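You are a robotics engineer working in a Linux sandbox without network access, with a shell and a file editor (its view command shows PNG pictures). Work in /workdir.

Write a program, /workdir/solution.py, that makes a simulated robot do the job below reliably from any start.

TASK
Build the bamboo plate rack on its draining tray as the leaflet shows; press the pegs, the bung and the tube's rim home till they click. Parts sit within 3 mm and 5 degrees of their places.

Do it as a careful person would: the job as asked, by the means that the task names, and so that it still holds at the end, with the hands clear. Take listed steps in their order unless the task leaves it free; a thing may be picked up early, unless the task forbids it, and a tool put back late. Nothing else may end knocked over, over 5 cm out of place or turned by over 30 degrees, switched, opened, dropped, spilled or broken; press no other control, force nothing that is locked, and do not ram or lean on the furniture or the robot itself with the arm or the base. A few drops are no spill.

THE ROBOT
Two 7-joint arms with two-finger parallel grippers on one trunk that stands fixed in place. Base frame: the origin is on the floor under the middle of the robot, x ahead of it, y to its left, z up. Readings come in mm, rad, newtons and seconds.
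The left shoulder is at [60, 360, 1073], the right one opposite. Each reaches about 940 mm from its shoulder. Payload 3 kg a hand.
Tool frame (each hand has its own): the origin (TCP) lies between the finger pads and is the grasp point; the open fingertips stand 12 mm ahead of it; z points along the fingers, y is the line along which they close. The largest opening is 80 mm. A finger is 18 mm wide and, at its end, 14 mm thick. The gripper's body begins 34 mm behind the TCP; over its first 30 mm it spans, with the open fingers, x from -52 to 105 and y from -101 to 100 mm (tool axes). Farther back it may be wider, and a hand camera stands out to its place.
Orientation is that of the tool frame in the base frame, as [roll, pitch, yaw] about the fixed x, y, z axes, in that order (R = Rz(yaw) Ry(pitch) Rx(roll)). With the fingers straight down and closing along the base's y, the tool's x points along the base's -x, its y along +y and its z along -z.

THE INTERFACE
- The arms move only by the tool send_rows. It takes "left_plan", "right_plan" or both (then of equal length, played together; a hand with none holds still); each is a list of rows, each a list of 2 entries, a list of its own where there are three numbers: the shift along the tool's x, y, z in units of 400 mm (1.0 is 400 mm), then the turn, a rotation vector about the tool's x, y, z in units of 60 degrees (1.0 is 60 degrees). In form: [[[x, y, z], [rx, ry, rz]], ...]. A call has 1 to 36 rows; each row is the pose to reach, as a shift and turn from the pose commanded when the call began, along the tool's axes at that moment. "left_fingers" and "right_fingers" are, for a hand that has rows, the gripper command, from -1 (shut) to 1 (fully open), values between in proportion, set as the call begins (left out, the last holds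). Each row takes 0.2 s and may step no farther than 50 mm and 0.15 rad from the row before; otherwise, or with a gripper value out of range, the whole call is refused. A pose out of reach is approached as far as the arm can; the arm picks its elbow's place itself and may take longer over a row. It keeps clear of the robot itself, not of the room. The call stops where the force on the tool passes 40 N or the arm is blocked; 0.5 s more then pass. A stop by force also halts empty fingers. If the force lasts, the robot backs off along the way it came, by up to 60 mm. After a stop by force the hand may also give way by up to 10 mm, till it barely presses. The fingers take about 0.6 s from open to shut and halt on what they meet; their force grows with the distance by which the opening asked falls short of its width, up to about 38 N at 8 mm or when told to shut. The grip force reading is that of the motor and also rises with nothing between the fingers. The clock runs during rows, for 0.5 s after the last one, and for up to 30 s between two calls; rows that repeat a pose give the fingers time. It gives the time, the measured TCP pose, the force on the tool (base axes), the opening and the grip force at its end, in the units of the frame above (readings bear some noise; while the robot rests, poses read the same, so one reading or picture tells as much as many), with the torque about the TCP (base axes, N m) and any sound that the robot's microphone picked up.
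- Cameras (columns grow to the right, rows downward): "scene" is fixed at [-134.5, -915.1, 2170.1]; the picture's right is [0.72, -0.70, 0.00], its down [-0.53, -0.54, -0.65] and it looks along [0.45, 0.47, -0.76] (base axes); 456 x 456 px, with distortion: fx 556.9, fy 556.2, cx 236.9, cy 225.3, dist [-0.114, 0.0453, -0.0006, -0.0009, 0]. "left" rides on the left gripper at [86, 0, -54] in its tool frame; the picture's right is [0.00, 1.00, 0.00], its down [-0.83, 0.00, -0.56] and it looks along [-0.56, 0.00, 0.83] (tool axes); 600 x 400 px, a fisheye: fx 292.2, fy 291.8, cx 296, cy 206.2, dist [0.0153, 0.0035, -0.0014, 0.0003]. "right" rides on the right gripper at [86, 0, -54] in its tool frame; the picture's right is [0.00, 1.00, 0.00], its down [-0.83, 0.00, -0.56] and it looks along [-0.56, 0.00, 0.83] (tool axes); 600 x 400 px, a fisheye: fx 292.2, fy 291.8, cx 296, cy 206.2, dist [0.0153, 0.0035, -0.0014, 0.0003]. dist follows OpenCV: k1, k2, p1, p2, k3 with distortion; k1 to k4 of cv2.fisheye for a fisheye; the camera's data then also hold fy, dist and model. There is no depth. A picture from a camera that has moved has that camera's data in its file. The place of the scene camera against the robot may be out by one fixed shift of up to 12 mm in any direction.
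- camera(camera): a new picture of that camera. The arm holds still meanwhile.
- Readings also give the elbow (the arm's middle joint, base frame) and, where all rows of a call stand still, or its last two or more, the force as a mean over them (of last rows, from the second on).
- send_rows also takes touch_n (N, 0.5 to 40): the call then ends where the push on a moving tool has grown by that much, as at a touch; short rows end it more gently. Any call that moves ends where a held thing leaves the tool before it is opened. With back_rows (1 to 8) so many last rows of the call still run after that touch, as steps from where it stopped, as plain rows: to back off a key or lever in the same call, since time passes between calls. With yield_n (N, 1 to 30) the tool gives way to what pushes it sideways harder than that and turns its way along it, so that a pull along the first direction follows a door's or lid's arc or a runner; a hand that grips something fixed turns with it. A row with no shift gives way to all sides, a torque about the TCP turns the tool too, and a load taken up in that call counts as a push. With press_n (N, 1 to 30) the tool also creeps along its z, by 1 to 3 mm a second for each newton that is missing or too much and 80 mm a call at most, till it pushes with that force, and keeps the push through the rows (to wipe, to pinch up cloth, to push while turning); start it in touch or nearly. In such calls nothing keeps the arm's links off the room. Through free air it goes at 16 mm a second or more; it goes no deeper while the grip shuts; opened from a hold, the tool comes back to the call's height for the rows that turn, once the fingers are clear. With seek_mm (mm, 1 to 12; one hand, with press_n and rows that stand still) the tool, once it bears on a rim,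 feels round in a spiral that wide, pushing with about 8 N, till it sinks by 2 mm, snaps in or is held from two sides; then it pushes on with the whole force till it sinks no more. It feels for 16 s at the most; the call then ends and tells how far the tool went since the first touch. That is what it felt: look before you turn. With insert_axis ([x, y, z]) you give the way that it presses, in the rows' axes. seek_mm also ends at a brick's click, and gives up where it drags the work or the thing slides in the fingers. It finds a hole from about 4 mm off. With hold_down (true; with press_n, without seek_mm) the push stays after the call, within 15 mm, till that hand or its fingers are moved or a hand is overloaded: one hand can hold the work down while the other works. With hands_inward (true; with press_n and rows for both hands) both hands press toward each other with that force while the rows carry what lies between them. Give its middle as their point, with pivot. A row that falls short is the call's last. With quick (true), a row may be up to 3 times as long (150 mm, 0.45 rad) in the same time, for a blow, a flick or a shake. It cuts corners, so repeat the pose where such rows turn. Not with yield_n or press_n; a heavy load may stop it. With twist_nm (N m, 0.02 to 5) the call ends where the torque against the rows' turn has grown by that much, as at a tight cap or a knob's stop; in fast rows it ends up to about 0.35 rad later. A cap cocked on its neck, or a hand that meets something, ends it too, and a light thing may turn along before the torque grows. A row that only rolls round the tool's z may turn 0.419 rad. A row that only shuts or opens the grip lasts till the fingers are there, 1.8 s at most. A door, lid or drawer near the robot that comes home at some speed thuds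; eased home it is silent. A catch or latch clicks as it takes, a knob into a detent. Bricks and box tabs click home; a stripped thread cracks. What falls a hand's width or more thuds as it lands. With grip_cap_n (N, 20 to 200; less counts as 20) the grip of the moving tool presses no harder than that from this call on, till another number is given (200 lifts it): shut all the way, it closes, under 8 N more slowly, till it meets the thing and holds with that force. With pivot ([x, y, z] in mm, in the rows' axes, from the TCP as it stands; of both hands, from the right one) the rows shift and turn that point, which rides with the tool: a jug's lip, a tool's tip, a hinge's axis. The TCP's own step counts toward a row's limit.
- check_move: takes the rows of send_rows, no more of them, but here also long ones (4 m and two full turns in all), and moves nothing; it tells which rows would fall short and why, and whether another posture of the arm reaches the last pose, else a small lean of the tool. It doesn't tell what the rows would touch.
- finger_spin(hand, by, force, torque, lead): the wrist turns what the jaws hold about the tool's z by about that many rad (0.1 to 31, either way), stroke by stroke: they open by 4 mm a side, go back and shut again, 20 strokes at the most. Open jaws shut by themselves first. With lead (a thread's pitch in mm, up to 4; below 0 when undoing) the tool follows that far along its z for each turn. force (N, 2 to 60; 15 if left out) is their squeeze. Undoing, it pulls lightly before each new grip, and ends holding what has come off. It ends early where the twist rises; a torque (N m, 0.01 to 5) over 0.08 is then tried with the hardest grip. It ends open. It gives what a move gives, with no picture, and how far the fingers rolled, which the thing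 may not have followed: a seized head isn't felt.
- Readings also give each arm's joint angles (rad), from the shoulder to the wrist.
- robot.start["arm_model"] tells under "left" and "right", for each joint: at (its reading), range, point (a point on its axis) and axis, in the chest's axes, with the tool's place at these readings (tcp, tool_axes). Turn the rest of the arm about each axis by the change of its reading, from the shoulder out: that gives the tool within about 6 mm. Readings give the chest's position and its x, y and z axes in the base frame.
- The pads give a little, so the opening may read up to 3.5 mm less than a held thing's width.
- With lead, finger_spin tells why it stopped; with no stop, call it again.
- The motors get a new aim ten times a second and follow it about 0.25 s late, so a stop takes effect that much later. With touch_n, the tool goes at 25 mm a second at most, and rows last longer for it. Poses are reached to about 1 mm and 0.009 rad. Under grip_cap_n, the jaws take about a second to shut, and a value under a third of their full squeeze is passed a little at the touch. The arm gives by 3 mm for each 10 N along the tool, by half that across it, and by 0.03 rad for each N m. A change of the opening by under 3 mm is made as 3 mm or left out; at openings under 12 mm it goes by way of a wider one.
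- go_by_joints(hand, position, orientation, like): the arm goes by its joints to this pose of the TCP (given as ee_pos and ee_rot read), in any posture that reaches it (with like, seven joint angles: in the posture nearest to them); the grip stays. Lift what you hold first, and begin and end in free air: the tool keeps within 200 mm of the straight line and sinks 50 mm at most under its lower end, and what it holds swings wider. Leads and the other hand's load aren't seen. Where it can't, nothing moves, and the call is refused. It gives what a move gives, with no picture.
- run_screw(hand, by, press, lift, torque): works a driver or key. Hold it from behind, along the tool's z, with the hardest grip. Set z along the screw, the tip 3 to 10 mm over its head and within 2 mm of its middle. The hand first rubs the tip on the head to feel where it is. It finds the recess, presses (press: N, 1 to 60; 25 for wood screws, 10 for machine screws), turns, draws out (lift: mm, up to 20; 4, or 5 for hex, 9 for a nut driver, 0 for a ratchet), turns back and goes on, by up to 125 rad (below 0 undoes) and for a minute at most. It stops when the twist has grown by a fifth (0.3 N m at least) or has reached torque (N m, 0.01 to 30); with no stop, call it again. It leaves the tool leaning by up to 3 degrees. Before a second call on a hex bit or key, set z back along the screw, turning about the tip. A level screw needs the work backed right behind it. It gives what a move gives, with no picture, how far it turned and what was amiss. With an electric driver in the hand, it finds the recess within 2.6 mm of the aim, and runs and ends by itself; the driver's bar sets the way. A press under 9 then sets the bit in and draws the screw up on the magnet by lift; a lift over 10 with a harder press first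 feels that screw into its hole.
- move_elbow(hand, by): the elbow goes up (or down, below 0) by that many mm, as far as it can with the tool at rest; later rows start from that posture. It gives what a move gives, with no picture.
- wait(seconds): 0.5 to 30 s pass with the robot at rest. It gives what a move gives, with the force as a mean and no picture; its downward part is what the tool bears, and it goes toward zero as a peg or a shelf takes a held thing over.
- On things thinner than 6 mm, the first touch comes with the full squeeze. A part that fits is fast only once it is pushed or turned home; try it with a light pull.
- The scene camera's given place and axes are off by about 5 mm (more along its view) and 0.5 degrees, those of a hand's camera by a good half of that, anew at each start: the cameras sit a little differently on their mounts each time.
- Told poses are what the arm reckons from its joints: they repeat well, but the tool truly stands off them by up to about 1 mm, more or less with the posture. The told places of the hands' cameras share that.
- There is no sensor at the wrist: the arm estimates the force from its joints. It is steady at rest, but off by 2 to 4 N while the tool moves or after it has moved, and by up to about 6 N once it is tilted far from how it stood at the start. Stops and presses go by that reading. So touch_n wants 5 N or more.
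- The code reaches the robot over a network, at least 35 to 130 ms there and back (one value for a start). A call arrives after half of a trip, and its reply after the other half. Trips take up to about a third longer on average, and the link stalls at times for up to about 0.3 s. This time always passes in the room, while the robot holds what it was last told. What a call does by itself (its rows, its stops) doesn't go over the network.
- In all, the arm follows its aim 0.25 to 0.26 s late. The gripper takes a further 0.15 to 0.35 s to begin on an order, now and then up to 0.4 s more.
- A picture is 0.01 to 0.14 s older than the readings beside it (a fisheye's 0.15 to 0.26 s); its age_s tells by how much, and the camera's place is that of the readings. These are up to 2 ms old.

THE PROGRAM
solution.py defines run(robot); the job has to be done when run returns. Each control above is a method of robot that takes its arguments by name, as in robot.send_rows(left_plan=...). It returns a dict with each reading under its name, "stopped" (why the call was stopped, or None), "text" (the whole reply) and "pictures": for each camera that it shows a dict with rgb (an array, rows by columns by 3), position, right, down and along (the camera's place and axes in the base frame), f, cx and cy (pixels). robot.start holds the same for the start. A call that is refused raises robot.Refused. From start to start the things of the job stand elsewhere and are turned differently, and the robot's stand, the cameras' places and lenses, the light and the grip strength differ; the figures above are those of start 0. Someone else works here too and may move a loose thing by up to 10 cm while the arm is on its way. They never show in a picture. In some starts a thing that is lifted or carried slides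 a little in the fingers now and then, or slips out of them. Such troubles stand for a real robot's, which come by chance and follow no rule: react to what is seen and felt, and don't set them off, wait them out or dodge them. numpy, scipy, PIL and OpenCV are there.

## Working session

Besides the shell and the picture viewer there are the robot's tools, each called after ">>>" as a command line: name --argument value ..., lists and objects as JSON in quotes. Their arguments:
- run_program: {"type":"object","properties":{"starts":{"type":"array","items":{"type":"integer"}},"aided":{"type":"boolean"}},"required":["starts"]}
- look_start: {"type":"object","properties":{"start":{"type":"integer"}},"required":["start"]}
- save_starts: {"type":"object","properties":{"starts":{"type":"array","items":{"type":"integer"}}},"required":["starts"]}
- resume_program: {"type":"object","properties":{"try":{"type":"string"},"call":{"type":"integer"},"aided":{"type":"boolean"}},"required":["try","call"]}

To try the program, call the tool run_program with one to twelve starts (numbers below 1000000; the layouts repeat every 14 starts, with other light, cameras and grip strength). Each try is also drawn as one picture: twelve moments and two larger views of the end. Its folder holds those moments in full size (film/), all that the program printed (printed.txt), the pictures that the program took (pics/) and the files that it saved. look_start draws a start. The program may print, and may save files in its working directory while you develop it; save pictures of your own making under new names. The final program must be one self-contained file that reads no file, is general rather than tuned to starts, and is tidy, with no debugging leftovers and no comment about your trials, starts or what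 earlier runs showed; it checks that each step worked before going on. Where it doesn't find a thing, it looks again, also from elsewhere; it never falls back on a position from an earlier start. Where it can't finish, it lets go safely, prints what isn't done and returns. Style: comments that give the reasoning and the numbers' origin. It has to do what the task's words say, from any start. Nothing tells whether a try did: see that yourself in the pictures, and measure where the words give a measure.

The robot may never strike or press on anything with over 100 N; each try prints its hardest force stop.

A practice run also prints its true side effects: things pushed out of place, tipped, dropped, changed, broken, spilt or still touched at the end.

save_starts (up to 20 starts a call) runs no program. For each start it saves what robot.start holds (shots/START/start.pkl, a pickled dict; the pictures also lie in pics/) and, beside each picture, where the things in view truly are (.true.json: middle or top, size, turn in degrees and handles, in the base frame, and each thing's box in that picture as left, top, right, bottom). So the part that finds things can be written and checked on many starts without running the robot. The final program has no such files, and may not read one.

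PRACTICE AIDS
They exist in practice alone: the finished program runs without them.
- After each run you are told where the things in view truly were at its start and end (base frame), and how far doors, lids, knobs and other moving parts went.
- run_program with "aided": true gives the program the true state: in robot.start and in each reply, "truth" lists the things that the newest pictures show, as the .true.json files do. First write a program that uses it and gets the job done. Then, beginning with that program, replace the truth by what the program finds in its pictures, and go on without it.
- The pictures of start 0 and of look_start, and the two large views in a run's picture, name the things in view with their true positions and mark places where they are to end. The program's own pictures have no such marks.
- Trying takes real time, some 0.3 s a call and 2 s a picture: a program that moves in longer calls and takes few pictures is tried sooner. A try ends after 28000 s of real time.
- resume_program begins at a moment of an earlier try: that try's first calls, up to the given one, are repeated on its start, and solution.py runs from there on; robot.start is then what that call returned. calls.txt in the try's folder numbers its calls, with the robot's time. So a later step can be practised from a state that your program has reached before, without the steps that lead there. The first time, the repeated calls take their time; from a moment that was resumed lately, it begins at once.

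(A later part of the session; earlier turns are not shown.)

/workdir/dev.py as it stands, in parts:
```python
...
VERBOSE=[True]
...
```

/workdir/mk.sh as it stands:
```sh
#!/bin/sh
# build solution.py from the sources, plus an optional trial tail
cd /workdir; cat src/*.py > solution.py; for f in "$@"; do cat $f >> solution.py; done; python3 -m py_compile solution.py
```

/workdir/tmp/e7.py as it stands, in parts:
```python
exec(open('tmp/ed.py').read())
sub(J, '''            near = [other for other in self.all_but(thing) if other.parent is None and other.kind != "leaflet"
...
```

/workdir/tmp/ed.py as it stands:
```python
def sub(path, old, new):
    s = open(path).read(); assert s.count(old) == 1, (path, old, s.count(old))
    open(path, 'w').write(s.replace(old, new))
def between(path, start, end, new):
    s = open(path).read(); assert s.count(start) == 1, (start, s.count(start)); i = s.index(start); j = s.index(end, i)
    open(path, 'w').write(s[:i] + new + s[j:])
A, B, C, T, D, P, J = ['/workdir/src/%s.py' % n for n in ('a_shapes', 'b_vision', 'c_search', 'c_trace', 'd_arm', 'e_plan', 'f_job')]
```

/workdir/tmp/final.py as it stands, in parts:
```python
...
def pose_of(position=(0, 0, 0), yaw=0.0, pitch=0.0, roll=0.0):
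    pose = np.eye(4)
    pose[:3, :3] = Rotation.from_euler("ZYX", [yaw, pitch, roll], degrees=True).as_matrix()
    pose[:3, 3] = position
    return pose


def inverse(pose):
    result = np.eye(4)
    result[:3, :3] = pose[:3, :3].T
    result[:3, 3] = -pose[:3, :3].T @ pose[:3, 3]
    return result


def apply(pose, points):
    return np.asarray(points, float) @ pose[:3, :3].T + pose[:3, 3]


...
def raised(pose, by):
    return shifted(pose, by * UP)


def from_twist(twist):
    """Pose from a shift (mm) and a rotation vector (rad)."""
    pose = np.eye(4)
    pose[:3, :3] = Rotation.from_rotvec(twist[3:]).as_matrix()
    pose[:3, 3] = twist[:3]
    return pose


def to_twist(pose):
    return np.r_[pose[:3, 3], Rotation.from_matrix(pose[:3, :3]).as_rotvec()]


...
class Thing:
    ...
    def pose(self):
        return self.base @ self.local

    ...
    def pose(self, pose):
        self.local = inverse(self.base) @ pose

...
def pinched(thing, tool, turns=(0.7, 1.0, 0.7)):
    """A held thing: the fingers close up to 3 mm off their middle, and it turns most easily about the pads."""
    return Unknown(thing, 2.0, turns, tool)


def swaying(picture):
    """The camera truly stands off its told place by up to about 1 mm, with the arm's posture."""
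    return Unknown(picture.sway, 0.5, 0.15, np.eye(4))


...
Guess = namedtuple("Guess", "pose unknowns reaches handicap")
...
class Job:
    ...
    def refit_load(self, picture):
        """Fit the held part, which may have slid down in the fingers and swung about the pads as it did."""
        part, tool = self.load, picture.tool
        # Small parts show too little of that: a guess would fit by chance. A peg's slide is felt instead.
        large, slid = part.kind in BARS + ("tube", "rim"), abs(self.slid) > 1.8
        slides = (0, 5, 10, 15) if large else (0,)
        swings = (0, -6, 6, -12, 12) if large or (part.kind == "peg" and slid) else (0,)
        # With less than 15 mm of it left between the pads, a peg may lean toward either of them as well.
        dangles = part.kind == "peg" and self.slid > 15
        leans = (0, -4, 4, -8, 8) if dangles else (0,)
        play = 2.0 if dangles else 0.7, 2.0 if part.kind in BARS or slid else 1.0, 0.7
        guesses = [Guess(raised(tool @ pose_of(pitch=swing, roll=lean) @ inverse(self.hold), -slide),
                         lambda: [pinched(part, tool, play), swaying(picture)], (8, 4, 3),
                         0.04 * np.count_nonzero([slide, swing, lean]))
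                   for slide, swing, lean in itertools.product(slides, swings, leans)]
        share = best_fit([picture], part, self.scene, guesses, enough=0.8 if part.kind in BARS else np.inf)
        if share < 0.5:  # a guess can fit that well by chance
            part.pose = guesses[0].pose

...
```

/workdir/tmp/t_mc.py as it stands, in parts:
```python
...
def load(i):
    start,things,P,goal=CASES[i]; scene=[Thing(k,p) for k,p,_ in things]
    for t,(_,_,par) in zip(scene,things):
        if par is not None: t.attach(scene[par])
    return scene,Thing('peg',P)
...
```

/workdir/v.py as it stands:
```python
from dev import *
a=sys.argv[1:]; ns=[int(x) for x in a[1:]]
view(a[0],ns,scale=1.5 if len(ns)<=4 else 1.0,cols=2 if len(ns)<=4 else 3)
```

```bash
cd /workdir; sed -n 400,495p src/f_job.py; grep -n "" runs/064_start175/log.txt | sed -n 138,165p | grep -vE "^[0-9]+: *(round|refit|trace|votes|view|fits|search)" | cut -c1-170
```

```text
        """A pose beside the seat from which a picture tells most about both the load and the seat."""
        arm, part, seat = plan.arm, self.load, plan.goal
        # The arm ignores turns under half a degree, so a bar arrives turned by more and is then turned true.
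        above = self.tool_for(plan, approach_height(part.kind), askew=1.5 * (part.kind in BARS))
        views = [shifted(above, 30 * (seat.pose @ pose_of(yaw=angle))[:3, 0])
                 for angle in ((90, 270) if part.kind in BARS else range(0, 360, 45))]
        costs = []
        for view, room, reach in zip(views, self.room_on(arm, views), arm.posture(np.array(views))[0]):
            picture, load = arm.last_picture.foreseen(view), Thing(part.kind, view @ part.local)
            scene = self.all_but(part) + [load]
            doubts = (doubt(picture, pinched(load, view), scene, load.pose[:3, 3]),
                      doubt(picture, lying_flat(seat.parent, 3, 1), scene, seat.pose[:3, 3]))
            note("   view", doubts, room, reach)
            costs.append(np.log(np.hypot(*doubts)) - min(room, HEADROOM) / 10 - min(reach, 30) / 20)
        return views[np.argmin(costs)]

    def take_aim(self, plan):
        """Find how the load sits in the fingers, and how its seat lies to it; tells whether that held good."""
        arm, part, seat = plan.arm, self.load, plan.goal
        self.travel(arm, self.viewpoint(plan))
        picture = arm.picture()
        if not self.refit([picture], self.tray):
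            raise Trouble("the tray is not where it was", self.tray)
        self.refit_load(picture)
        self.check_on([fitted for fitted in self.fitted.values() if fitted.parent and fitted is not part], picture)
        self.sight(picture, seat)
        # The height in the fingers is known better from the grasp than from a picture, unless the part has slid.
        slide = (arm.tool @ inverse(self.hold) @ pose_of(part.shape.middle))[2, 3] - part.middle[2]
        if abs(slide) < 3:
            part.pose = raised(part.pose, slide)
        entry = GRIPS[part.kind].entry
        high, low = (shifted(self.tool_for(plan, height), sounding_offset(seat))
                     for height in (approach_height(part.kind), entry + 8))
        self.go(arm, arm.line(arm.aim, high, step=12))
        if part.kind not in BARS:  # these fit more tightly, so they get a nearer look
            if self.feel(arm, arm.line(arm.aim, low, step=4), settle=2, touch_n=10):
                note("early", part.kind, self.height_over(plan))
                return not self.has_slid(self.height_over(plan) - entry)
            self.sight(arm.picture(), seat)
        return True

    def tap(self, plan, offset):
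        """Lower the load till it touches, this far off the seat's middle; returns its height."""
        arm, entry = plan.arm, GRIPS[self.load.kind].entry
        above = shifted(self.tool_for(plan, entry + 3), offset)
        clear = raised(arm.aim, max(above[2, 3] - arm.aim[2, 3], 0))
        if not self.feel(arm, arm.line(arm.aim, clear, 4) + arm.line(clear, above, 4), settle=1, touch_n=12):
            arm.aim = arm.tool  # what the joints' friction has left undone is added to the next rows
            self.feel(arm, arm.line(above, raised(above, -entry - 7), step=1.1), touch_n=7)
        note("tap", self.load.kind, self.height_over(plan), offset[:2], (self.load.pose - release_pose(plan.goal) @ plan.put)[:2, 3])
        return self.height_over(plan)

    def has_slid(self, above):
        """Take in that the load touched this much higher than it should; tells whether that calls for a new look."""
        slide = max(above, -2 - max(self.slid, 0))  # nothing slides up, so it must have missed what it was to touch
        self.load.pose, self.hold = raised(self.load.pose, -slide), raised(self.hold, slide)
        self.slid += slide
        return abs(above) > 1.8

    def probe(self, plan, taps, leeway):
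        """Lower the load into its seat. Where it lands on the edge, lift it and try a little aside.

        Tapping drags nothing along and can't lever the part round in the pads, as feeling along the edge could.
        """
        arm, kind, grip = plan.arm, self.load.kind, GRIPS[self.load.kind]
        if kind == "peg" and self.has_slid(self.tap(plan, sounding_offset(plan.goal)) - grip.entry - 0.4):
            return False
        for count in range(taps):
            # A sunflower spiral, as close as the seats are wide: they take a part that is up to 0.8 mm off.
            height = self.tap(plan, pose_of(yaw=137.5 * count)[:3, 0] * np.sqrt(count) * 0.75)
            if height > grip.entry + 2.5:
                return not self.has_slid(height - grip.entry)
            if kind == "peg" and grip.within < height < grip.entry - 0.4:  # caught in the hole's mouth
                self.seek(arm, 2)
                note("sought", kind, self.height_over(plan))
            if self.height_over(plan) < grip.within + leeway:
                return self.height_over(plan) > -3  # any lower, it has gone down past the seat
        return False

    def insert(self, plan):
        # The tool stands up to 1 mm off its told height, so later rounds are content with a little less depth.
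        for taps, leeway in ((6, 0), (8, 0.6), (10, 0.6), (16, 0.6)):
            if (self.take_aim(plan) and self.probe(plan, taps, leeway)) or self.link.clicks:  # a click: it is fast
                return
            self.rise(plan.arm, GRIPS[self.load.kind].entry + 10 - self.height_over(plan), step=6)
        raise Trouble(f"the {self.load.kind} does not go in")

    def press(self, arm, part, home, forces, slack):
        """Press a part down, no harder than it takes; tells whether it is home, as it is with the tool at that pose."""
        for force in forces:
            # The arm gives by 0.3 mm a newton, and the stop comes a quarter of a second late.
            depth = max((arm.tool - home)[2, 3], 0) + 0.6 * force + 3
            self.feel(arm, arm.line(arm.aim, raised(arm.aim, -depth), step=1.2), touch_n=force)
            height = (arm.tool - home)[2, 3]
            note("pressed", part.kind, force, height, self.link.clicks)
            if self.link.clicks and part.kind in PRESSED:
138:tap foot 6.65 [-1.48 -0.26] [-1.16 -0.03]
139:   #93 t222.9 send r n3 {'touch_n': 12} p[ 740.4 -175.6  771.5] F[ 0.1  0.4 -0.8] q3=-0.15 gap19.3 
140:   #94 t224.9 send r n12 {'touch_n': 7} p[ 742.  -174.8  770.2] F[-0.9 -0.3  0.1] q3=-0.15 gap19.3 stopped in row 7 (right hand): TOUCH
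141:tap foot 6.44 [ 1.41 -0.9 ] [ 1.85 -0.3 ]
142:   #95 t226.3 send r n4  p[ 742.3 -174.9  779.3] F[-0.5 -0.3 -1.7] q3=-0.15 gap19.3 
145:   #96 t228.7 send r n9  p[ 734.9 -146.1  802.9] F[-0.9 -0.1 -0.5] q3=-0.15 gap19.3 
149:held foot 0.26 ([-0.01  0.01  0.01] [-0.01  0.03  0.01]) pic97
150:sight foot ([-0.1  -0.   -0.09] [-0.02 -0.02  0.02]) ([-0.15  0.    0.  ] [-0.    0.   -0.01]) (0.25 24.25) (0.88 273.00) pic97
151:   #98 t231.0 send r n3  p[ 740.6 -175.1  803.4] F[-0.2  0.9  0.3] q3=-0.15 gap19.3 
152:   #99 t233.6 send r n10 {'touch_n': 12} p[ 740.2 -174.4  771.6] F[ 0.8 -1.   0. ] q3=-0.14 gap19.3 
153:   #100 t235.8 send r n12 {'touch_n': 7} p[ 740.5 -174.2  770. ] F[-0.1 -1.2 -0.8] q3=-0.14 gap19.3 stopped in row 8 (right hand): TOUCH
154:tap foot 6.36 [0. 0.] [0.21 0.38]
155:   #101 t236.9 send r n3 {'touch_n': 12} p[ 740.  -174.5  772.4] F[-0.5  0.2 -2.6] q3=-0.14 gap19.3 
156:   #102 t238.2 send r n12 {'touch_n': 7} p[ 739.  -174.   769.9] F[-0.5  1.1 -0.4] q3=-0.14 gap19.3 stopped in row 4 (right hand): TOUCH
157:tap foot 5.94 [-0.55  0.51] [-1.36  0.41]
158:   #103 t239.4 send r n3 {'touch_n': 12} p[ 740.8 -175.9  772.5] F[-1.5  0.2 -1.2] q3=-0.14 gap19.3 
159:   #104 t241.5 send r n12 {'touch_n': 7} p[ 740.9 -175.1  769.8] F[-0.6 -0.1  0.1] q3=-0.14 gap19.3 stopped in row 7 (right hand): TOUCH
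160:tap foot 5.97 [ 0.09 -1.06] [ 0.58 -0.67]
161:   #105 t242.7 send r n3 {'touch_n': 12} p[ 740.9 -173.6  772.2] F[ 0.2 -0.3 -2. ] q3=-0.14 gap19.3 
162:   #106 t244.6 send r n12 {'touch_n': 7} p[ 741.1 -173.6  770.1] F[-0.1  0.3 -0.3] q3=-0.15 gap19.3 stopped in row 7 (right hand): TOUCH
163:tap foot 6.33 [0.79 1.03] [0.92 0.17]
164:   #107 t245.7 send r n3 {'touch_n': 12} p[ 738.1 -174.4  772.4] F[ 0.1  0.6 -2.2] q3=-0.14 gap19.3 
165:   #108 t247.0 send r n12 {'touch_n': 7} p[ 739.4 -175.2  770.2] F[ 0.   0.5 -1.8] q3=-0.14 gap19.3 stopped in row 4 (right hand): TOUCH
```

```bash
cd /workdir; grep -nE "^(held|sight|plan) foot|^gripped" runs/064_start175/log.txt | cut -c1-170 | head -16; ./py v.py 064_start175 78 97 2>&1 | tail -3
```

```text
36:gripped 19.90 ([ 0.36 -0.09 -0.5 ] [0.02 0.11 0.07])
66:plan foot left 0.49 [-179.21   20.     -0.  ] [-171.83   19.89   -6.38] [15.   -0.   22.35] [766.37  26.75 755.5 ] [ 0. -0.  1.] True
75:gripped 19.60 ([-0.13  0.18  0.44] [ 0.36 -0.   -0.1 ])
82:held foot 0.98 ([ 0.21  0.7  -0.96] [-0.03  0.27  0.1 ]) pic56
83:sight foot ([ 0.09  0.   -0.15] [-0.04  0.15  0.01]) ([-0.   0.1  0. ] [ 0.   -0.   -0.01]) (1.00 72.36) (1.00 81.00) pic56
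103:plan foot right 0.24 [2.96 0.   0.  ] [10.22 -0.   -0.  ] [-62.   0.  20.] [ 798.9  -157.02  755.5 ] [ 0. -0.  1.] True
113:gripped 19.30 ([ 0.05 -0.76 -0.2 ] [ 0.21  0.06 -0.13])
121:held foot 0.40 ([-2.14 -2.43 -6.03] [-0.04  5.89 -0.21]) pic81
122:sight foot ([-0.11 -0.   -0.11] [-0.02 -0.04  0.02]) ([-0.2  -0.28  0.  ] [-0.    0.   -0.02]) (0.23 25.75) (0.87 272.41) pic81
149:held foot 0.26 ([-0.01  0.01  0.01] [-0.01  0.03  0.01]) pic97
150:sight foot ([-0.1  -0.   -0.09] [-0.02 -0.02  0.02]) ([-0.15  0.    0.  ] [-0.    0.   -0.01]) (0.25 24.25) (0.88 273.00) pic97
183:held foot 0.25 ([0.11 0.   0.1 ] [-0.01 -0.08  0.01]) pic117
184:sight foot ([-0.07 -0.   -0.12] [-0.01 -0.05  0.01]) ([-0.21  0.01  0.  ] [-0.    0.   -0.01]) (0.23 25.87) (0.90 269.96) pic117
223:held foot 0.26 ([0.11 0.   0.15] [ 0.    0.05 -0.  ]) pic141
224:sight foot ([ 0.04 -0.    0.1 ] [0.   0.04 0.  ]) ([-0.1  -0.03  0.  ] [-0.  0. -0.]) (0.26 22.77) (0.89 271.58) pic141
279:held foot 0.22 ([0.23 0.01 0.52] [-0.02 -0.22  0.01]) pic178
    p=ps[n]; im=draw(p,[t for t in p.scene if t.kind!='leaflet'],scale=scale,gain=gain)
      ~~^^^
KeyError: 78
```

```bash
cd /workdir; ./py v.py 064_start175 81 178 2>&1 | tail -3
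```

```text
(no output)
```

View /workdir/tmp/a.png

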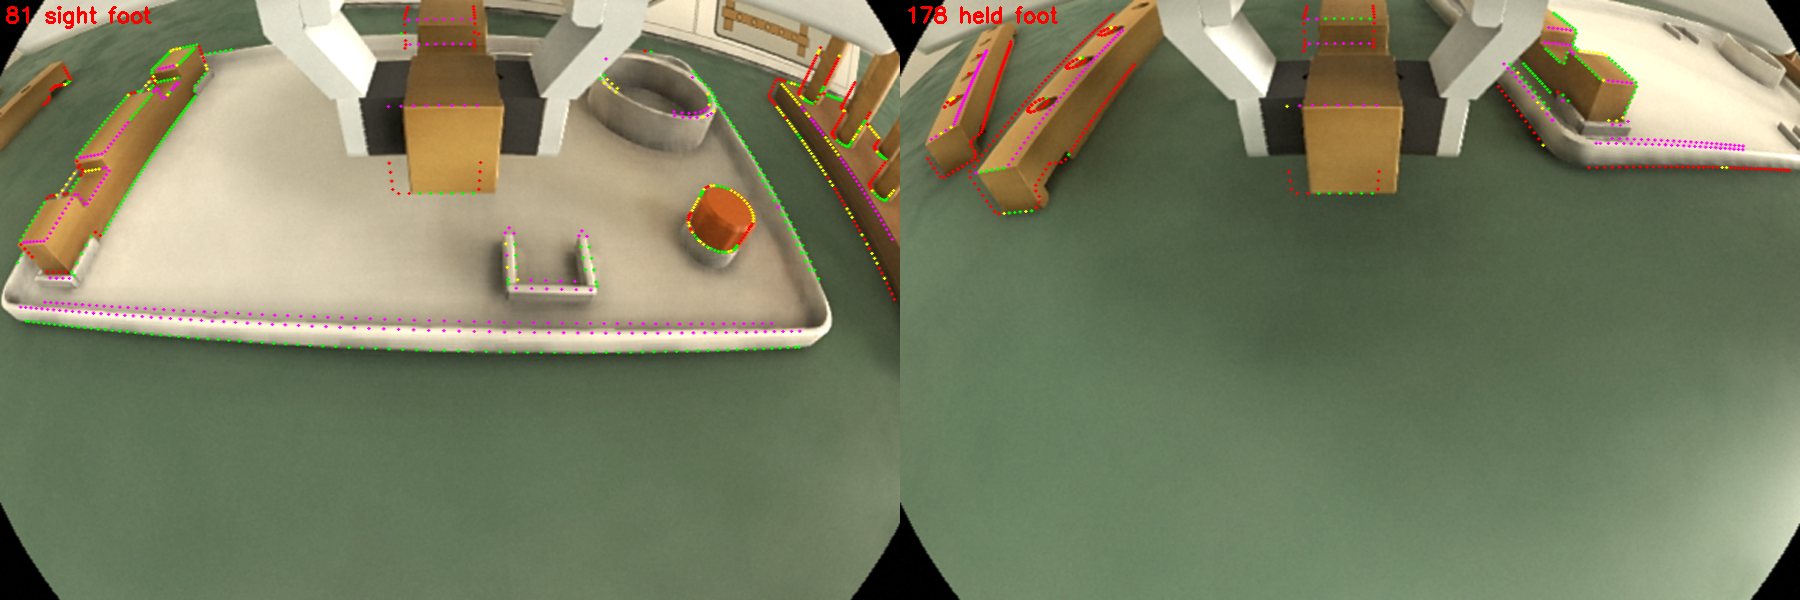

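```bash
cd /workdir; cat > tmp/t_175.py <<'E'
from dev import *
import pickle
shots=pickle.load(open('/workdir/runs/064_start175/shots.pkl','rb'))
for s in shots:
    if s['number'] in (81,97):
        print(s['number'],{k:to_twist(v).round(3) for k,v in s['mounts'].items()})
        for k,p,par in s['scene']:
            if isinstance(par,str): print(k,par,(inverse(s['tool'])@p).round(2))
E
./py tmp/t_175.py; grep -E "^held (peg|bung|rail|tube)" runs/064_start175/log.txt | cut -c1-80 | head -8; sed -n 103,122p runs/064_start175/log.txt | cut -c1-170; grep -n -A14 "^def pinched" src/*.py | cut -d- -f3-;  grep -n -A26 "^def best_fit" src/*.py | cut -d- -f3-
```

```text
81 {'left': array([ 1.58,  0.37,  4.27,  0.  , -0.  ,  0.  ]), 'right': array([-1.44, -3.25,  3.02, -0.01, -0.  , -0.  ])}
foot right [[ -1.    -0.     0.   -62.08]
 [ -0.     1.    -0.     0.69]
 [ -0.    -0.    -1.    20.14]
 [  0.     0.     0.     1.  ]]
81 {'left': array([ 1.58,  0.37,  4.27,  0.  , -0.  ,  0.  ]), 'right': array([-1.44, -3.25,  3.02, -0.01, -0.  , -0.  ])}
foot right [[ -0.99  -0.01  -0.1  -59.93]
 [ -0.01   1.    -0.    -1.71]
 [  0.1   -0.    -0.99  26.17]
 [  0.     0.     0.     1.  ]]
81 {'left': array([ 1.58,  0.37,  4.27,  0.  , -0.  ,  0.  ]), 'right': array([-1.44, -3.25,  3.02, -0.01, -0.  , -0.  ])}
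foot right [[ -1.    -0.     0.   -61.97]
 [ -0.     1.    -0.     0.69]
 [ -0.    -0.    -1.    20.25]
 [  0.     0.     0.     1.  ]]
97 {'left': array([ 1.58,  0.37,  4.27,  0.  , -0.  ,  0.  ]), 'right': array([-1.44, -3.25,  3.02, -0.01, -0.  , -0.  ])}
foot right [[ -1.    -0.     0.   -61.97]
 [ -0.     1.    -0.     0.69]
 [ -0.    -0.    -1.    20.14]
 [  0.     0.     0.     1.  ]]
97 {'left': array([ 1.58,  0.37,  4.27,  0.  , -0.  ,  0.  ]), 'right': array([-1.44, -3.25,  3.02, -0.01, -0.  , -0.  ])}
foot right [[ -1.    -0.     0.   -62.06]
 [ -0.     1.    -0.     0.7 ]
 [ -0.    -0.    -1.    20.13]
 [  0.     0.     0.     1.  ]]
97 {'left': array([ 1.58,  0.37,  4.27,  0.  , -0.  ,  0.  ]), 'right': array([-1.44, -3.25,  3.02, -0.01, -0.  , -0.  ])}
foot right [[ -1.    -0.     0.   -61.97]
 [ -0.     1.    -0.     0.69]
 [ -0.    -0.    -1.    20.22]
 [  0.     0.     0.     1.  ]]
held bung 0.76 ([ 1.84 -2.69  0.48] [-0.06 -0.12 -0.  ]) pic36
held rail 0.67 ([ 0.52 -0.98  0.03] [ 0.01  0.12 -0.06]) pic225
held rail 0.73 ([ 0.54 -0.09 -0.4 ] [-0.01 -0.13  0.46]) pic239
held rail 0.90 ([-0.51  0.57  0.28] [-0.06 -0.1  -0.59]) pic263
held peg 0.64 ([-1.15  0.78 -0.05] [ 0.37  0.26 -0.  ]) pic288
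held peg 0.65 ([-0.71 -1.24 -0.79] [ 0.08  0.1  -0.  ]) pic305
held peg 0.87 ([-0.94 -0.52  0.03] [0.01 0.1  0.  ]) pic323
held peg 0.65 ([-1.05  0.7   0.02] [ 0.21  0.34 -0.  ]) pic341
plan foot right 0.24 [2.96 0.   0.  ] [10.22 -0.   -0.  ] [-62.   0.  20.] [ 798.9  -157.02  755.5 ] [ 0. -0.  1.] True
   #71 t180.2 send l n20  p[734.7 298.7 918.9] F[-0.1 -1.7 -0.4] q3=-0.15 gap0.0 
   #72 t183.8 send l n15  p[659.8 500.2 989.8] F[-0.7 -0.4 -0.4] q3=-0.49 gap0.0 
   #73 t188.6 send r n20 {'fingers': -0.05} p[607.2 162.7 871. ] F[ 0.6 -0.6 -0.7] q3=-0.12 gap37.8 
   #74 t190.2 send r n5 {'fingers': -0.05} p[608.9 161.6 804.1] F[ 0.7 -0.8 -0.7] q3=-0.11 gap37.8 
   fits foot ((0.95 99.80))
refit foot True ([ 0.14 -4.38 -0.  ] [0.   0.   0.09]) pic75
   #76 t191.3 send r n2  p[609.1 157.4 791.8] F[-0.4  0.  -0.5] q3=-0.11 gap37.8 
   #77 t193.4 send r n8 {'touch_n': 10} p[608.5 156.9 760.1] F[ 0.3  0.2 -0.4] q3=-0.10 gap37.8 
   #78 t195.4 send r n5 {'fingers': -1.0} p[608.5 156.8 760.2] F[ 0.7  0.9 -0.6] q3=-0.10 gap19.3 
gripped 19.30 ([ 0.05 -0.76 -0.2 ] [ 0.21  0.06 -0.13])
   view (0.80 0.23) 24.41 96.09
   view (0.81 0.21) 10.50 101.76
   #79 t200.3 send r n20  p[ 718.8 -105.5  820.3] F[ 0.3 -0.6 -2.6] q3=-0.14 gap19.3 
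   #80 t201.9 send r n5  p[ 733.3 -140.5  803.4] F[ 0.1 -0.5 -1.1] q3=-0.13 gap19.3 
   fits tray ((0.90 275.16))
refit tray True ([5.5  1.13 0.  ] [-0.   -0.    0.07]) pic81
   fits foot ((0.25 23.74) (0.26 23.03) (0.40 21.96) (0.27 22.12) (0.24 28.80) (0.09 28.75) (0.00 32.61) (0.16 29.93) (0.26 26.66) (0.09 34.57) (0.09 38.39) (0.11 37.46) 
held foot 0.40 ([-2.14 -2.43 -6.03] [-0.04  5.89 -0.21]) pic81
sight foot ([-0.11 -0.   -0.11] [-0.02 -0.04  0.02]) ([-0.2  -0.28  0.  ] [-0.    0.   -0.02]) (0.23 25.75) (0.87 272.41) pic81
src/b_vision.py:206:def pinched(thing, tool, turns=(0.7, 1.0, 0.7)):
    """A held thing: the fingers close up to 3 mm off their middle, and it turns most easily about the pads."""
    return Unknown(thing, 2.0, turns, tool)


def swaying(picture):
    """The camera truly stands off its told place by up to about 1 mm, with the arm's posture."""
    return Unknown(picture.sway, 0.5, 0.15, np.eye(4))


SHARED = 0.25  # neighbouring edge points share their errors, so four count as one


def edge_planes(picture, points, rays, tangents):
    """Normals of the planes through the eye and each edge, scaled so that a height over one comes out in pixels."""
src/b_vision.py:296:def best_fit(pictures, thing, scene, guesses, enough=np.inf, **judging):
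    """Fit a thing from each guess and keep the pose with most edges found less missed; returns the share found."""
    fits = []
    for guess in guesses:
        thing.pose = guess.pose
        unknowns = guess.unknowns()
        fit(pictures, unknowns, scene, guess.reaches)
        fits.append((*agreement(pictures, thing, scene, **judging), guess.handicap, thing.pose))
        for unknown in unknowns:
            unknown.undo()
        if fits[-1][0] > enough:
            break
    most = max(total for _, total, _, _ in fits) + 1e-6
    share, total, _, thing.pose = max(fits, key=lambda entry: (entry[0] - 0.4) * entry[1] / most - entry[2])
    note("   fits", thing.kind, [entry[:2] for entry in fits])
    return share if total > 4 else 0.0
```

```bash
cd /workdir; python3 - <<'E'
exec(open('tmp/ed.py').read())
sub(J,'''        guesses = [Guess(raised(tool @ pose_of(pitch=swing, roll=lean) @ inverse(self.hold), -slide),
                         lambda: [pinched(part, tool, play), swaying(picture)], (8, 4, 3),
                         0.04 * np.count_nonzero([slide, swing, lean]))
                   for slide, swing, lean in itertools.product(slides, swings, leans)]
''','''        # Where the fingers have closed off their middle, so near a part stands farther aside than a fit searches.
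        changes = [(side, 0, 0, 0) for side in (0, -2.5, 2.5)] + list(itertools.product([0], slides, swings, leans))[1:]
        guesses = [Guess(raised(tool @ pose_of((0, side, 0), pitch=swing, roll=lean) @ inverse(self.hold), -slide),
                         lambda: [pinched(part, tool, play), swaying(picture)], (8, 4, 3),
                         0.04 * np.count_nonzero([side, slide, swing, lean]))
                   for side, slide, swing, lean in changes]
''')
E
cat v.py | head -30; sed -n 20,60p dev.py | cut -c1-200 | grep -n "def " ; cat tmp/log.py | sed -n 1,40p | cut -c1-220
```

```text
from dev import *
a=sys.argv[1:]; ns=[int(x) for x in a[1:]]
view(a[0],ns,scale=1.5 if len(ns)<=4 else 1.0,cols=2 if len(ns)<=4 else 3)
2:def show(t): return '%s %s yaw %.2f lean %.2f'%(t.kind,t.pose[:3,3],yaw_of(t.pose),lean_of(t.pose))
3:def fitdims(ps,make,x0,others=(),pose=None,prior=2.0,iters=4,reach=3):
29:def shots(run):


# ---- development logging (not part of the final program) ----
import pickle, traceback
np.set_printoptions(precision=2, suppress=True, linewidth=200, legacy='1.25')
_log = open("log.txt", "w"); _shots = []; _job = []
def _fmt(w):
    if isinstance(w, (tuple, list)): return "(" + " ".join(_fmt(x) for x in w) + ")"
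    if isinstance(w, (float, np.floating)): return "%.2f" % w
    if isinstance(w, Thing): return w.kind
    if isinstance(w, Picture): return "pic%d" % w.number
    return str(w)
def _state():
    job = _job[0]
    return [(t.kind, t.pose, job.scene.index(t.parent) if t.parent in job.scene else (t.parent.side if isinstance(t.parent, Arm) else None)) for t in job.scene]
def note(*words):
    print(" ".join(_fmt(w) for w in words), file=_log, flush=True)
    for w in words:
        if isinstance(w, Picture):
            _shots.append(dict(what=words[0], kind=_fmt(words[1]), number=w.number, tool=w.tool, gap=w.gap_, mount=w.mount.local.copy(), sway=w.sway.local.copy(), scene=_state(),
                               mounts={a.side: a.mount.local.copy() for a in _job[0].arms}, table=_job[0].table, working=getattr(_job[0].working, 'side', None),
                               columns={_job[0].scene.index(t): c for t, c in _job[0].columns.items() if t in _job[0].scene}))
_call, _count = Link.call, [0]
def _logged(self, name, **a):
    try: r = _call(self, name, **a)
    except Exception as e:
        print("   REFUSED", name, e, file=_log, flush=True); raise
    _count[0] += 1
    if name != "camera":
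        side = a.get("hand") or ("left" if "left_plan" in a else "right")
        extra = {k: v for k, v in a.items() if "plan" not in k and k not in ("insert_axis", "position", "orientation", "like")}
        keys = ("mean force", "allow a turn", "time", "_ee_", "_ft_", "_finger_gap", "_grasp_force", "_joint", "_elbow", "chest")
        text = " | ".join(l for l in r["text"].splitlines() if not any(k in l.split(":")[0] for k in keys))
        text = text.replace("the force on the tool changed by as much as was asked; the commanded pose now lies on the row's line, as far along as the tool got", "TOUCH")
        text = text.replace("it sank and bears again, or is held from two sides; the commanded pose is now the measured one", "SANK").replace("tool went since the first touch", "went")
        extra = {k.replace(side + "_", ""): (round(v, 2) if isinstance(v, float) else v) for k, v in extra.items()}
        print("   #%d t%.1f %s %s n%d %s p%s F%s q3=%.2f gap%.1f %s" % (_count[0], r["time"], name[:4], side[0], len(a.get(side + "_plan", [])), extra or "",
              np.round(r[side + "_ee_pos"], 1), np.round(r[side + "_ft_force"], 1), r[side + "_joint angles"][2], r[side + "_finger_gap"], text), file=_log, flush=True)
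    return r
Link.call = _logged
```

```bash
cd /workdir; sed -n 48,70p dev.py | cut -c1-220; cat > tmp/t_side.py <<'E'
"""held-part fit on logged pictures: old result (from the log) against the present code"""
from dev import *
import re,pickle,types
VERBOSE[0]=False
for run in sys.argv[1:]:
    lines=[l for l in open(f'runs/{run}/log.txt') if l.startswith('held ')]
    ps=shots_at(run,'held')
    for l,p in zip(lines,ps):
        kind,share=l.split()[1],float(l.split()[2]); v=np.array(re.findall(r'-?\d+\.\d*',l.split('(')[1].split(')')[0]),float)
        part=[t for t in p.scene if t.kind==kind and t.in_hand][0]
        old=part.pose.copy(); G=old@inverse(from_twist(np.r_[v[:3],np.radians(v[3:])]))
        job=types.SimpleNamespace(load=part,slid=0,hold=inverse(G)@p.tool,scene=p.scene)
        out=[]; globals()['note']=lambda *w: out.append(w) if w[0]=='held' else None
        Job.refit_load(job,p); new=out[-1][2]
        if share<0.5: old=G
        d=np.abs(apply(old,part.shape.points)-part.points).max()
        print(run,p.number,kind,'%.2f -> %.2f'%(share,new),'moved %.1f'%d,out[-1][3][0].round(1),'<<<' if d>0.7 else '',flush=True)
E
```

```text
def shots(run):
    out=[]
    files=sorted(glob.glob(f'/workdir/runs/{run}*/shots.pkl')); folder=os.path.dirname(files[0])
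    cams=[int(l.split()[0]) for l in open(folder+'/calls.txt') if l.strip().endswith('camera')]
    pngs=sorted([f for f in glob.glob(folder+'/pics/*.png') if '/000_' not in f],key=lambda f:int(os.path.basename(f).split('_')[0]))
    names=dict(zip(cams[::-1],pngs[::-1]))
    for s in pickle.load(open(files[0],'rb')):
        f=names[s['number']]
        m=Mount(); m.local=s['mount']; p=Picture(geo.load(f),s['tool'],s['gap'],m); p.sway.local=s['sway']; p.name=f
        scene=[Thing(k,pose) for k,pose,_ in s['scene']]
        for t,(k,pose,par) in zip(scene,s['scene']):
            t.held=isinstance(par,str)
            if isinstance(par,int): t.attach(scene[par])
        p.scene=scene; p.what=s['what']; p.kind=s['kind']; p.number=s['number']; out.append(p)
    return out
def view(run,numbers,scale=1.5,cols=2,gain=1.3):
    ps={p.number:p for p in shots(run)}; ims=[]
    for n in numbers:
        p=ps[n]; im=draw(p,[t for t in p.scene if t.kind!='leaflet'],scale=scale,gain=gain)
        cv2.putText(im,f'{n} {p.what} {p.kind}',(5,22),0,0.7,(0,0,255),2); ims.append(im)
    montage(ims,cols)
class FakeLink:
    def __init__(s):
```

```bash
cd /workdir; sed -i "s/ps=shots_at(run,'held')/ps=[p for p in shots(run) if p.what=='held']/; s/t.in_hand/t.held/" tmp/t_side.py; (timeout 550 ./py tmp/t_side.py 064_start175 064_start176 064_start181 064_start184 062_start166 062_start171 > tmp/side1.txt 2>&1 &) ; timeout 550 ./py tmp/t_side.py 062_start168 062_start170 062_start174 064_start182 064_start183 064_start180 > tmp/side2.txt 2>&1; sleep 20; wc -l tmp/side?.txt; grep -h "<<<" tmp/side?.txt; tail -2 tmp/side?.txt
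```

```text
  5 tmp/side1.txt
  5 tmp/side2.txt
 10 totaltail: option used in invalid context -- 2
```

```bash
cd /workdir; cat tmp/side1.txt; cat py
```

```text
Traceback (most recent call last):
  File "/workdir/tmp/t_side.py", line 14, in <module>
    Job.refit_load(job,p); new=out[-1][2]
                               ~~~^^^^
IndexError: list index out of range
#!/bin/sh
cd /workdir; PYTHONPATH=$PYTHONPATH:/workdir exec python3 "$@"
```

```bash
cd /workdir; sed -i "s/globals()\['note'\]=/sys.modules['dev'].note=/" tmp/t_side.py; (timeout 550 ./py tmp/t_side.py 064_start175 064_start176 064_start181 064_start184 062_start166 062_start171 > tmp/side1.txt 2>&1 &) ; timeout 550 ./py tmp/t_side.py 062_start168 062_start170 062_start174 064_start182 064_start183 064_start180 > tmp/side2.txt 2>&1; sleep 20; wc -l tmp/side?.txt; grep -h "<<<" tmp/side?.txt; tail -qn 2 tmp/side?.txt
```

```text
  132 tmp/side1.txt
  123 tmp/side2.txt
  255 total
064_start175 81 foot 0.40 -> 0.94 moved 3.7 [ 0.4 -3.7 -0.2] <<<
064_start175 97 foot 0.26 -> 1.00 moved 3.5 [ 0.5 -3.7 -0.6] <<<
064_start175 117 foot 0.25 -> 0.91 moved 3.7 [ 0.6 -3.8 -0.4] <<<
064_start175 141 foot 0.26 -> 0.97 moved 3.5 [ 0.6 -3.7 -0.3] <<<
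064_start175 178 foot 0.22 -> 0.84 moved 4.2 [ 0.3 -4.1  0.4] <<<
064_start175 398 peg 0.07 -> 0.86 moved 3.8 [ 0.9 -4.  -0.9] <<<
064_start175 418 peg 0.07 -> 0.78 moved 4.1 [ 0.7 -4.3 -0.5] <<<
064_start175 442 peg 0.08 -> 0.81 moved 4.1 [-0.2 -4.1 -0.5] <<<
064_start176 327 peg 0.61 -> 0.64 moved 0.7 [-2.1 -1.7 -0. ] <<<
064_start176 366 peg 0.75 -> 0.94 moved 0.8 [ 1.9 -0.1 -0.9] <<<
064_start184 382 peg 0.89 -> 0.85 moved 1.3 [-2.1  3.3  0.4] <<<
062_start171 56 foot 0.42 -> 0.97 moved 3.3 [ 0.3  2.3 -0.6] <<<
062_start171 72 foot 0.40 -> 0.96 moved 3.2 [ 0.3  2.4 -0.5] <<<
062_start170 264 peg 0.29 -> 0.77 moved 3.1 [ 3.9  0.5 -0.9] <<<
062_start174 392 peg 0.77 -> 0.84 moved 0.7 [ 0.7  0.2 -0.6] <<<
064_start182 173 peg 0.65 -> 0.71 moved 1.5 [2.  1.  0.1] <<<
064_start180 352 peg 0.89 -> 0.94 moved 1.1 [ 0.8  2.4 -1.3] <<<
062_start171 417 tube 0.81 -> 0.82 moved 0.0 [-1.   0.1 -1.6] 
062_start171 435 rim 0.96 -> 0.96 moved 0.0 [-0.8 -0.4  0. ] 
064_start180 451 rim 0.81 -> 0.81 moved 0.0 [-0.8  2.3 -0.2] 
064_start180 464 rim 0.94 -> 0.94 moved 0.0 [ 0.7 -0.8  0.7] 
```

```bash
cd /workdir; cat tmp/side?.txt | awk '$6<0.62' ; cat > tmp/low.py <<'E'
import glob,re,collections
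n=collections.Counter(); low=[]
for f in sorted(glob.glob('/workdir/runs/06[124]_*/log.txt')+glob.glob('/workdir/runs/059_*/log.txt')):
    for l in open(f):
        if l.startswith('held '):
            w=l.split(); n[w[1]]+=1
            if float(w[2])<0.5: low.append((f.split('/')[-2],w[1],w[2],w[-1]))
print(n); print(len(low)); d=collections.defaultdict(list)
for r,k,s,p in low: d[r].append(k+':'+s+':'+p[3:])
for r in d: print(r,*d[r])
E
python3 tmp/low.py
```

```text
064_start175 589 tube 0.57 -> 0.57 moved 0.0 [-0.7 -0.3 -1. ] 
064_start176 303 peg 0.50 -> 0.57 moved 0.6 [-2.2 -1.   0.3] 
064_start176 476 rim 0.35 -> 0.35 moved 0.0 [1.4 0.4 1.1] 
064_start181 188 peg 0.55 -> 0.55 moved 0.0 [ 0.4  0.2 -0.3] 
064_start181 227 peg 0.55 -> 0.61 moved 0.6 [ 1.3  1.5 -0.6] 
064_start181 245 peg 0.61 -> 0.61 moved 0.0 [ 0.9  0.7 -0.6] 
064_start184 221 peg 0.53 -> 0.60 moved 0.6 [-1.9  0.6  0.4] 
064_start184 277 peg 0.53 -> 0.53 moved 0.0 [-0.1 -1.  -0.5] 
064_start184 332 peg 0.56 -> 0.56 moved 0.0 [-0.7 -0.2 -0.1] 
064_start184 377 peg 0.34 -> 0.48 moved 0.0 [ 2.6  1.6 -0.7] 
062_start170 227 peg 0.59 -> 0.59 moved 0.0 [ 1.1  1.1 -0.9] 
062_start174 485 sieve 0.54 -> 0.54 moved 0.0 [-0.5 -2.1  0.3] 
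064_start183 420 rim 0.58 -> 0.58 moved 0.0 [ 0.6 -0.2  0.2] 
Counter({'peg': 540, 'rail': 126, 'foot': 111, 'bung': 61, 'sieve': 53, 'rim': 53, 'tube': 49})
38
059_start140 peg:0.38:225
059_start142 peg:0.00:250
059_start148 bung:0.03:56 bung:0.03:78
059_start150 peg:0.48:242
061_start151 sieve:0.43:367
061_start153 peg:0.49:198
061_start155 peg:0.28:269 peg:0.00:277
061_start156 peg:0.43:254 peg:0.34:368
061_start157 peg:0.25:253
061_start159 peg:0.37:259
061_start162 peg:0.00:232 rim:0.43:388
062_start164 peg:0.46:264
062_start165 sieve:0.42:379
062_start167 peg:0.46:175 peg:0.35:232 peg:0.46:240 peg:0.41:300
062_start170 peg:0.29:264
062_start171 foot:0.42:56 foot:0.40:72
064_start175 foot:0.40:81 foot:0.26:97 foot:0.25:117 foot:0.26:141 foot:0.22:178 peg:0.07:398 peg:0.07:418 peg:0.08:442
064_start176 rim:0.35:476
064_start178 peg:0.48:291
064_start179 bung:0.44:52 sieve:0.45:361
064_start184 peg:0.34:377
064_start186 peg:0.48:190
```

```bash
cd /workdir; sed -i 's/for side in (0, -2.5, 2.5)\]/for side in (0, -3, 3)]/' src/f_job.py; sed -i 's/    for l,p in zip(lines,ps):/    for l,p in zip(lines,ps):\n        if os.environ.get("LOW") and float(l.split()[2])>=0.5: continue/' tmp/t_side.py; LOW=1 timeout 550 ./py tmp/t_side.py 059_start140 059_start142 059_start148 059_start150 061_start151 061_start153 061_start155 061_start156 061_start157 061_start159 061_start162 062_start164 062_start165 062_start167 062_start170 062_start171 064_start175 064_start178 064_start179 064_start186 2>&1 | cut -c1-100
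```

```text
059_start140 225 peg 0.38 -> 0.38 moved 0.0 [ 1.5 -1.1 -0.6] 
059_start142 250 peg 0.00 -> 1.00 moved 2.3 [ 1.2 -2.  -1.1] <<<
059_start148 56 bung 0.03 -> 0.03 moved 0.0 [-0.6  0.2 -0.2] 
059_start148 78 bung 0.03 -> 0.03 moved 0.0 [-0.4  0.2 -0.1] 
059_start150 242 peg 0.48 -> 0.48 moved 0.0 [-0.  -0.2 -0.5] 
061_start151 367 sieve 0.43 -> 0.43 moved 0.0 [ 0.2 -0.1  0.1] 
061_start153 198 peg 0.49 -> 0.45 moved 0.0 [ 0.6 -0.5 -0.2] 
061_start155 269 peg 0.28 -> 0.68 moved 3.3 [ 3.4  0.8 -0.7] <<<
061_start155 277 peg 0.00 -> 0.85 moved 2.5 [ 2.5  0.6 -1. ] <<<
061_start156 254 peg 0.43 -> 0.78 moved 2.7 [-2.9 -0.9  1.3] <<<
061_start156 368 peg 0.34 -> 0.47 moved 0.0 [-2.8 -1.6  1.1] 
061_start157 253 peg 0.25 -> 0.31 moved 0.0 [-0.3  0.8 -0.2] 
061_start159 259 peg 0.37 -> 0.37 moved 0.0 [-0.3 -0.8 -1. ] 
061_start162 232 peg 0.00 -> 0.00 moved 0.0 [ 1.7 -0.6 -0.6] 
061_start162 388 rim 0.43 -> 0.43 moved 0.0 [ 1.  -2.2  0.3] 
062_start164 264 peg 0.46 -> 0.54 moved 0.8 [-0.6 -0.5 -0.2] <<<
062_start165 379 sieve 0.42 -> 0.42 moved 0.0 [ 0.1 -0.1 -0.3] 
062_start167 175 peg 0.46 -> 0.46 moved 0.0 [ 0.3  0.  -0.5] 
062_start167 232 peg 0.35 -> 0.35 moved 0.0 [ 2.  -1.  -0.7] 
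062_start167 240 peg 0.46 -> 0.52 moved 0.4 [-0.2 -0.3 -0. ] 
062_start167 300 peg 0.41 -> 0.50 moved 2.8 [ 0.1 -3.2 -1. ] <<<
062_start170 264 peg 0.29 -> 0.85 moved 3.1 [ 3.9  0.5 -1. ] <<<
062_start171 56 foot 0.42 -> 0.97 moved 3.3 [ 0.3  2.4 -0.6] <<<
062_start171 72 foot 0.40 -> 0.96 moved 3.2 [ 0.3  2.5 -0.5] <<<
064_start175 81 foot 0.40 -> 0.90 moved 3.7 [ 0.4 -3.7 -0.3] <<<
064_start175 97 foot 0.26 -> 1.00 moved 3.6 [ 0.5 -3.7 -0.6] <<<
064_start175 117 foot 0.25 -> 0.90 moved 3.7 [ 0.6 -3.9 -0.4] <<<
064_start175 141 foot 0.26 -> 0.94 moved 3.6 [ 0.6 -3.8 -0.3] <<<
064_start175 178 foot 0.22 -> 0.86 moved 4.3 [ 0.3 -4.1  0.4] <<<
064_start175 398 peg 0.07 -> 0.86 moved 3.8 [ 0.9 -4.  -0.9] <<<
064_start175 418 peg 0.07 -> 0.75 moved 4.1 [ 0.7 -4.3 -0.5] <<<
064_start175 442 peg 0.08 -> 0.79 moved 4.1 [-0.2 -4.1 -0.5] <<<
064_start178 291 peg 0.48 -> 0.55 moved 1.2 [-0.4 -0.9 -0.1] <<<
064_start179 52 bung 0.44 -> 0.65 moved 2.9 [ 0.6 -2.8  0.4] <<<
064_start179 361 sieve 0.45 -> 0.44 moved 0.0 [-0.7 -0.5 -0.1] 
064_start186 190 peg 0.48 -> 0.48 moved 0.0 [-0.8  0.1 -0. ] 
```

```bash
cd /workdir; grep -E "^(held|sight|tap|plan|placed) (foot)" runs/062_start166/log.txt | cut -c1-150 | head -28; for r in 062_start168 064_start181; do grep -E "^(held|sight|tap|plan|early) (bung)" runs/$r/log.txt | cut -c1-150; done
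```

```text
plan foot left 0.38 [-15.89   0.     0.  ] [-99.09  -0.    -6.  ] [ 0.  0. 20.] [601.84 147.73 755.5 ] [0. 0. 1.] True
plan foot left 0.38 [-15.83   0.     0.  ] [-99.09  -0.    -6.  ] [ 0.  0. 20.] [601.84 147.73 755.5 ] [-0. -0.  1.] True
held foot 0.68 ([-0.37 -0.99 -0.55] [-0.01 -0.13 -0.11]) pic79
sight foot ([ 0.04 -0.01 -0.48] [ 0.01 -0.07 -0.01]) ([-0.01 -0.09 -0.  ] [-0.    0.    0.04]) (0.68 73.22) (0.95 92.87) pic79
tap foot 4.31 [0. 0.] [-0.46 -0.4 ]
tap foot 3.81 [-0.55  0.51] [0.13 0.9 ]
tap foot 3.71 [ 0.09 -1.06] [ 0.25 -1.4 ]
tap foot 4.41 [0.79 1.03] [1.17 1.32]
tap foot 5.41 [-1.48 -0.26] [-0.67 -0.52]
tap foot 6.51 [ 1.41 -0.9 ] [ 2.17 -1.43]
held foot 0.67 ([-0.51 -1.2  -0.08] [-0.04 -0.65 -0.22]) pic95
sight foot ([ 0.01 -0.03 -0.6 ] [-0.05 -0.2  -0.02]) ([ 0.01 -0.08 -0.  ] [-0.    0.    0.05]) (0.63 72.34) (0.96 93.43) pic95
tap foot 5.21 [0. 0.] [ 0.93 -0.25]
tap foot 3.31 [-0.55  0.51] [-0.41  0.53]
tap foot 3.21 [ 0.09 -1.06] [ 0.2  -1.01]
tap foot 4.22 [0.79 1.03] [0.66 1.12]
tap foot 3.51 [-1.48 -0.26] [-0.96 -0.16]
tap foot 7.52 [ 1.41 -0.9 ] [ 1.57 -1.31]
tap foot 3.01 [-0.48  1.77] [-0.25  2.04]
tap foot 4.22 [-0.92 -1.76] [-0.23 -2.14]
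held foot 0.88 ([ 2.43 -0.94 -0.95] [-0.08 -3.   -0.14]) pic115
sight foot ([ 0.07 -0.01 -0.36] [-0.03  0.15 -0.03]) ([ 0.03 -0.06 -0.  ] [-0.    0.    0.05]) (0.89 74.42) (0.93 94.36) pic115
tap foot 5.87 [0. 0.] [0.75 0.43]
tap foot 5.77 [-0.55  0.51] [-0.68  0.52]
tap foot 0.16 [ 0.09 -1.06] [ 0.17 -0.72]
placed foot 1.11 ([ 0.08 -0.43 -0.79] [-0.17  0.16 -0.  ]) 0.87 pic125
plan foot left 0.25 [-15.39  -0.     0.  ] [-99.33  -0.     0.  ] [-62.   0.  20.] [792.34 114.94 755.51] [0. 0. 1.] True
held foot 0.89 ([-1.12  1.13 -0.95] [ 0.1   0.38 -0.22]) pic141
plan bung right 0.00 [ 0. -0.  0.] [-3.51  0.   -0.  ] [ 0.   0.  21.5] [ 693.96 -200.35  753.  ] [-0. -0.  1.] True
held bung 0.80 ([ 0.54 -0.02 -0.55] [ 0.   -0.04  0.  ]) pic36
sight bung ([-0.34  0.01 -0.03] [ 0.02  0.01 -0.  ]) ([-0.1  -0.05 -0.  ] [ 0.   -0.    0.01]) (0.71 28.75) (0.97 159.69) pic36
sight bung ([-0.54  0.58 -0.04] [ 0.   -0.01  0.  ]) ([ 1.17  0.11 -0.  ] [ 0.   -0.    0.04]) (0.79 30.42) (0.87 95.77) pic39
tap bung 9.27 [0. 0.] [-0.13  0.39]
tap bung 8.27 [-0.55  0.51] [-0.65  0.9 ]
tap bung 8.76 [ 0.09 -1.06] [0.29 0.05]
tap bung 9.07 [0.79 1.03] [0.37 1.37]
tap bung 7.66 [-1.48 -0.26] [-0.56  0.25]
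tap bung 9.96 [ 1.41 -0.9 ] [ 1.51 -0.55]
held bung 0.78 ([ 0.37  0.25 -0.36] [ 0.01 -0.05  0.  ]) pic54
sight bung ([-0.3   0.03 -0.03] [ 0.02  0.01 -0.  ]) ([-0.09 -0.08 -0.  ] [ 0.   -0.    0.02]) (0.78 30.40) (0.97 159.61) pic54
sight bung ([-0.21  0.2  -0.03] [0.01 0.01 0.  ]) ([ 0.72  0.02 -0.  ] [ 0.   -0.    0.01]) (0.75 29.57) (0.87 95.68) pic57
tap bung 8.57 [0. 0.] [0.5  1.06]
tap bung 3.27 [-0.55  0.51] [-0.34  0.85]
plan bung right 0.00 [-0.02  0.    0.  ] [ 1.8  0.  -0. ] [ 0.   0.  21.5] [ 698.47 -127.27  753.01] [-0. -0.  1.] True
held bung 0.72 ([0.91 0.85 0.04] [ 0.01 -0.02  0.  ]) pic36
sight bung ([ 0.17  0.1  -0.01] [-0.01  0.   -0.  ]) ([ 0.   -0.06 -0.  ] [ 0.   -0.    0.03]) (0.83 26.56) (0.96 146.05) pic36
sight bung ([-0.44  0.41 -0.03] [-0.02 -0.05 -0.  ]) ([ 1.06  0.06 -0.  ] [0.  0.  0.1]) (0.91 27.87) (0.80 88.58) pic39
tap bung 8.47 [0. 0.] [-0.11  0.79]
tap bung 8.16 [-0.55  0.51] [-0.09  0.63]
tap bung 8.37 [ 0.09 -1.06] [ 0.59 -0.61]
tap bung 8.57 [0.79 1.03] [1.73 1.29]
tap bung 7.88 [-1.48 -0.26] [-0.51 -0.16]
tap bung 9.27 [ 1.41 -0.9 ] [ 1.81 -1.51]
held bung 0.81 ([0.58 1.24 0.04] [ 0.02 -0.06  0.  ]) pic54
sight bung ([-0.22  0.28 -0.02] [-0.03 -0.02  0.  ]) ([-0.08 -0.03 -0.  ] [-0.   -0.    0.02]) (0.79 28.56) (0.96 147.01) pic54
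sight bung ([ 0.07  0.04 -0.01] [-0.   -0.01  0.  ]) ([ 0.98  0.02 -0.  ] [0.   0.   0.03]) (0.83 28.52) (0.77 85.56) pic57
tap bung 8.89 [0. 0.] [1.28 0.32]
tap bung 2.78 [-0.55  0.51] [0.04 0.81]
```

```bash
cd /workdir; ./mk.sh tmp/log.py; python3 fin.py tmp/final.py
```

```text
2475 lines; 0 over 120: []
```

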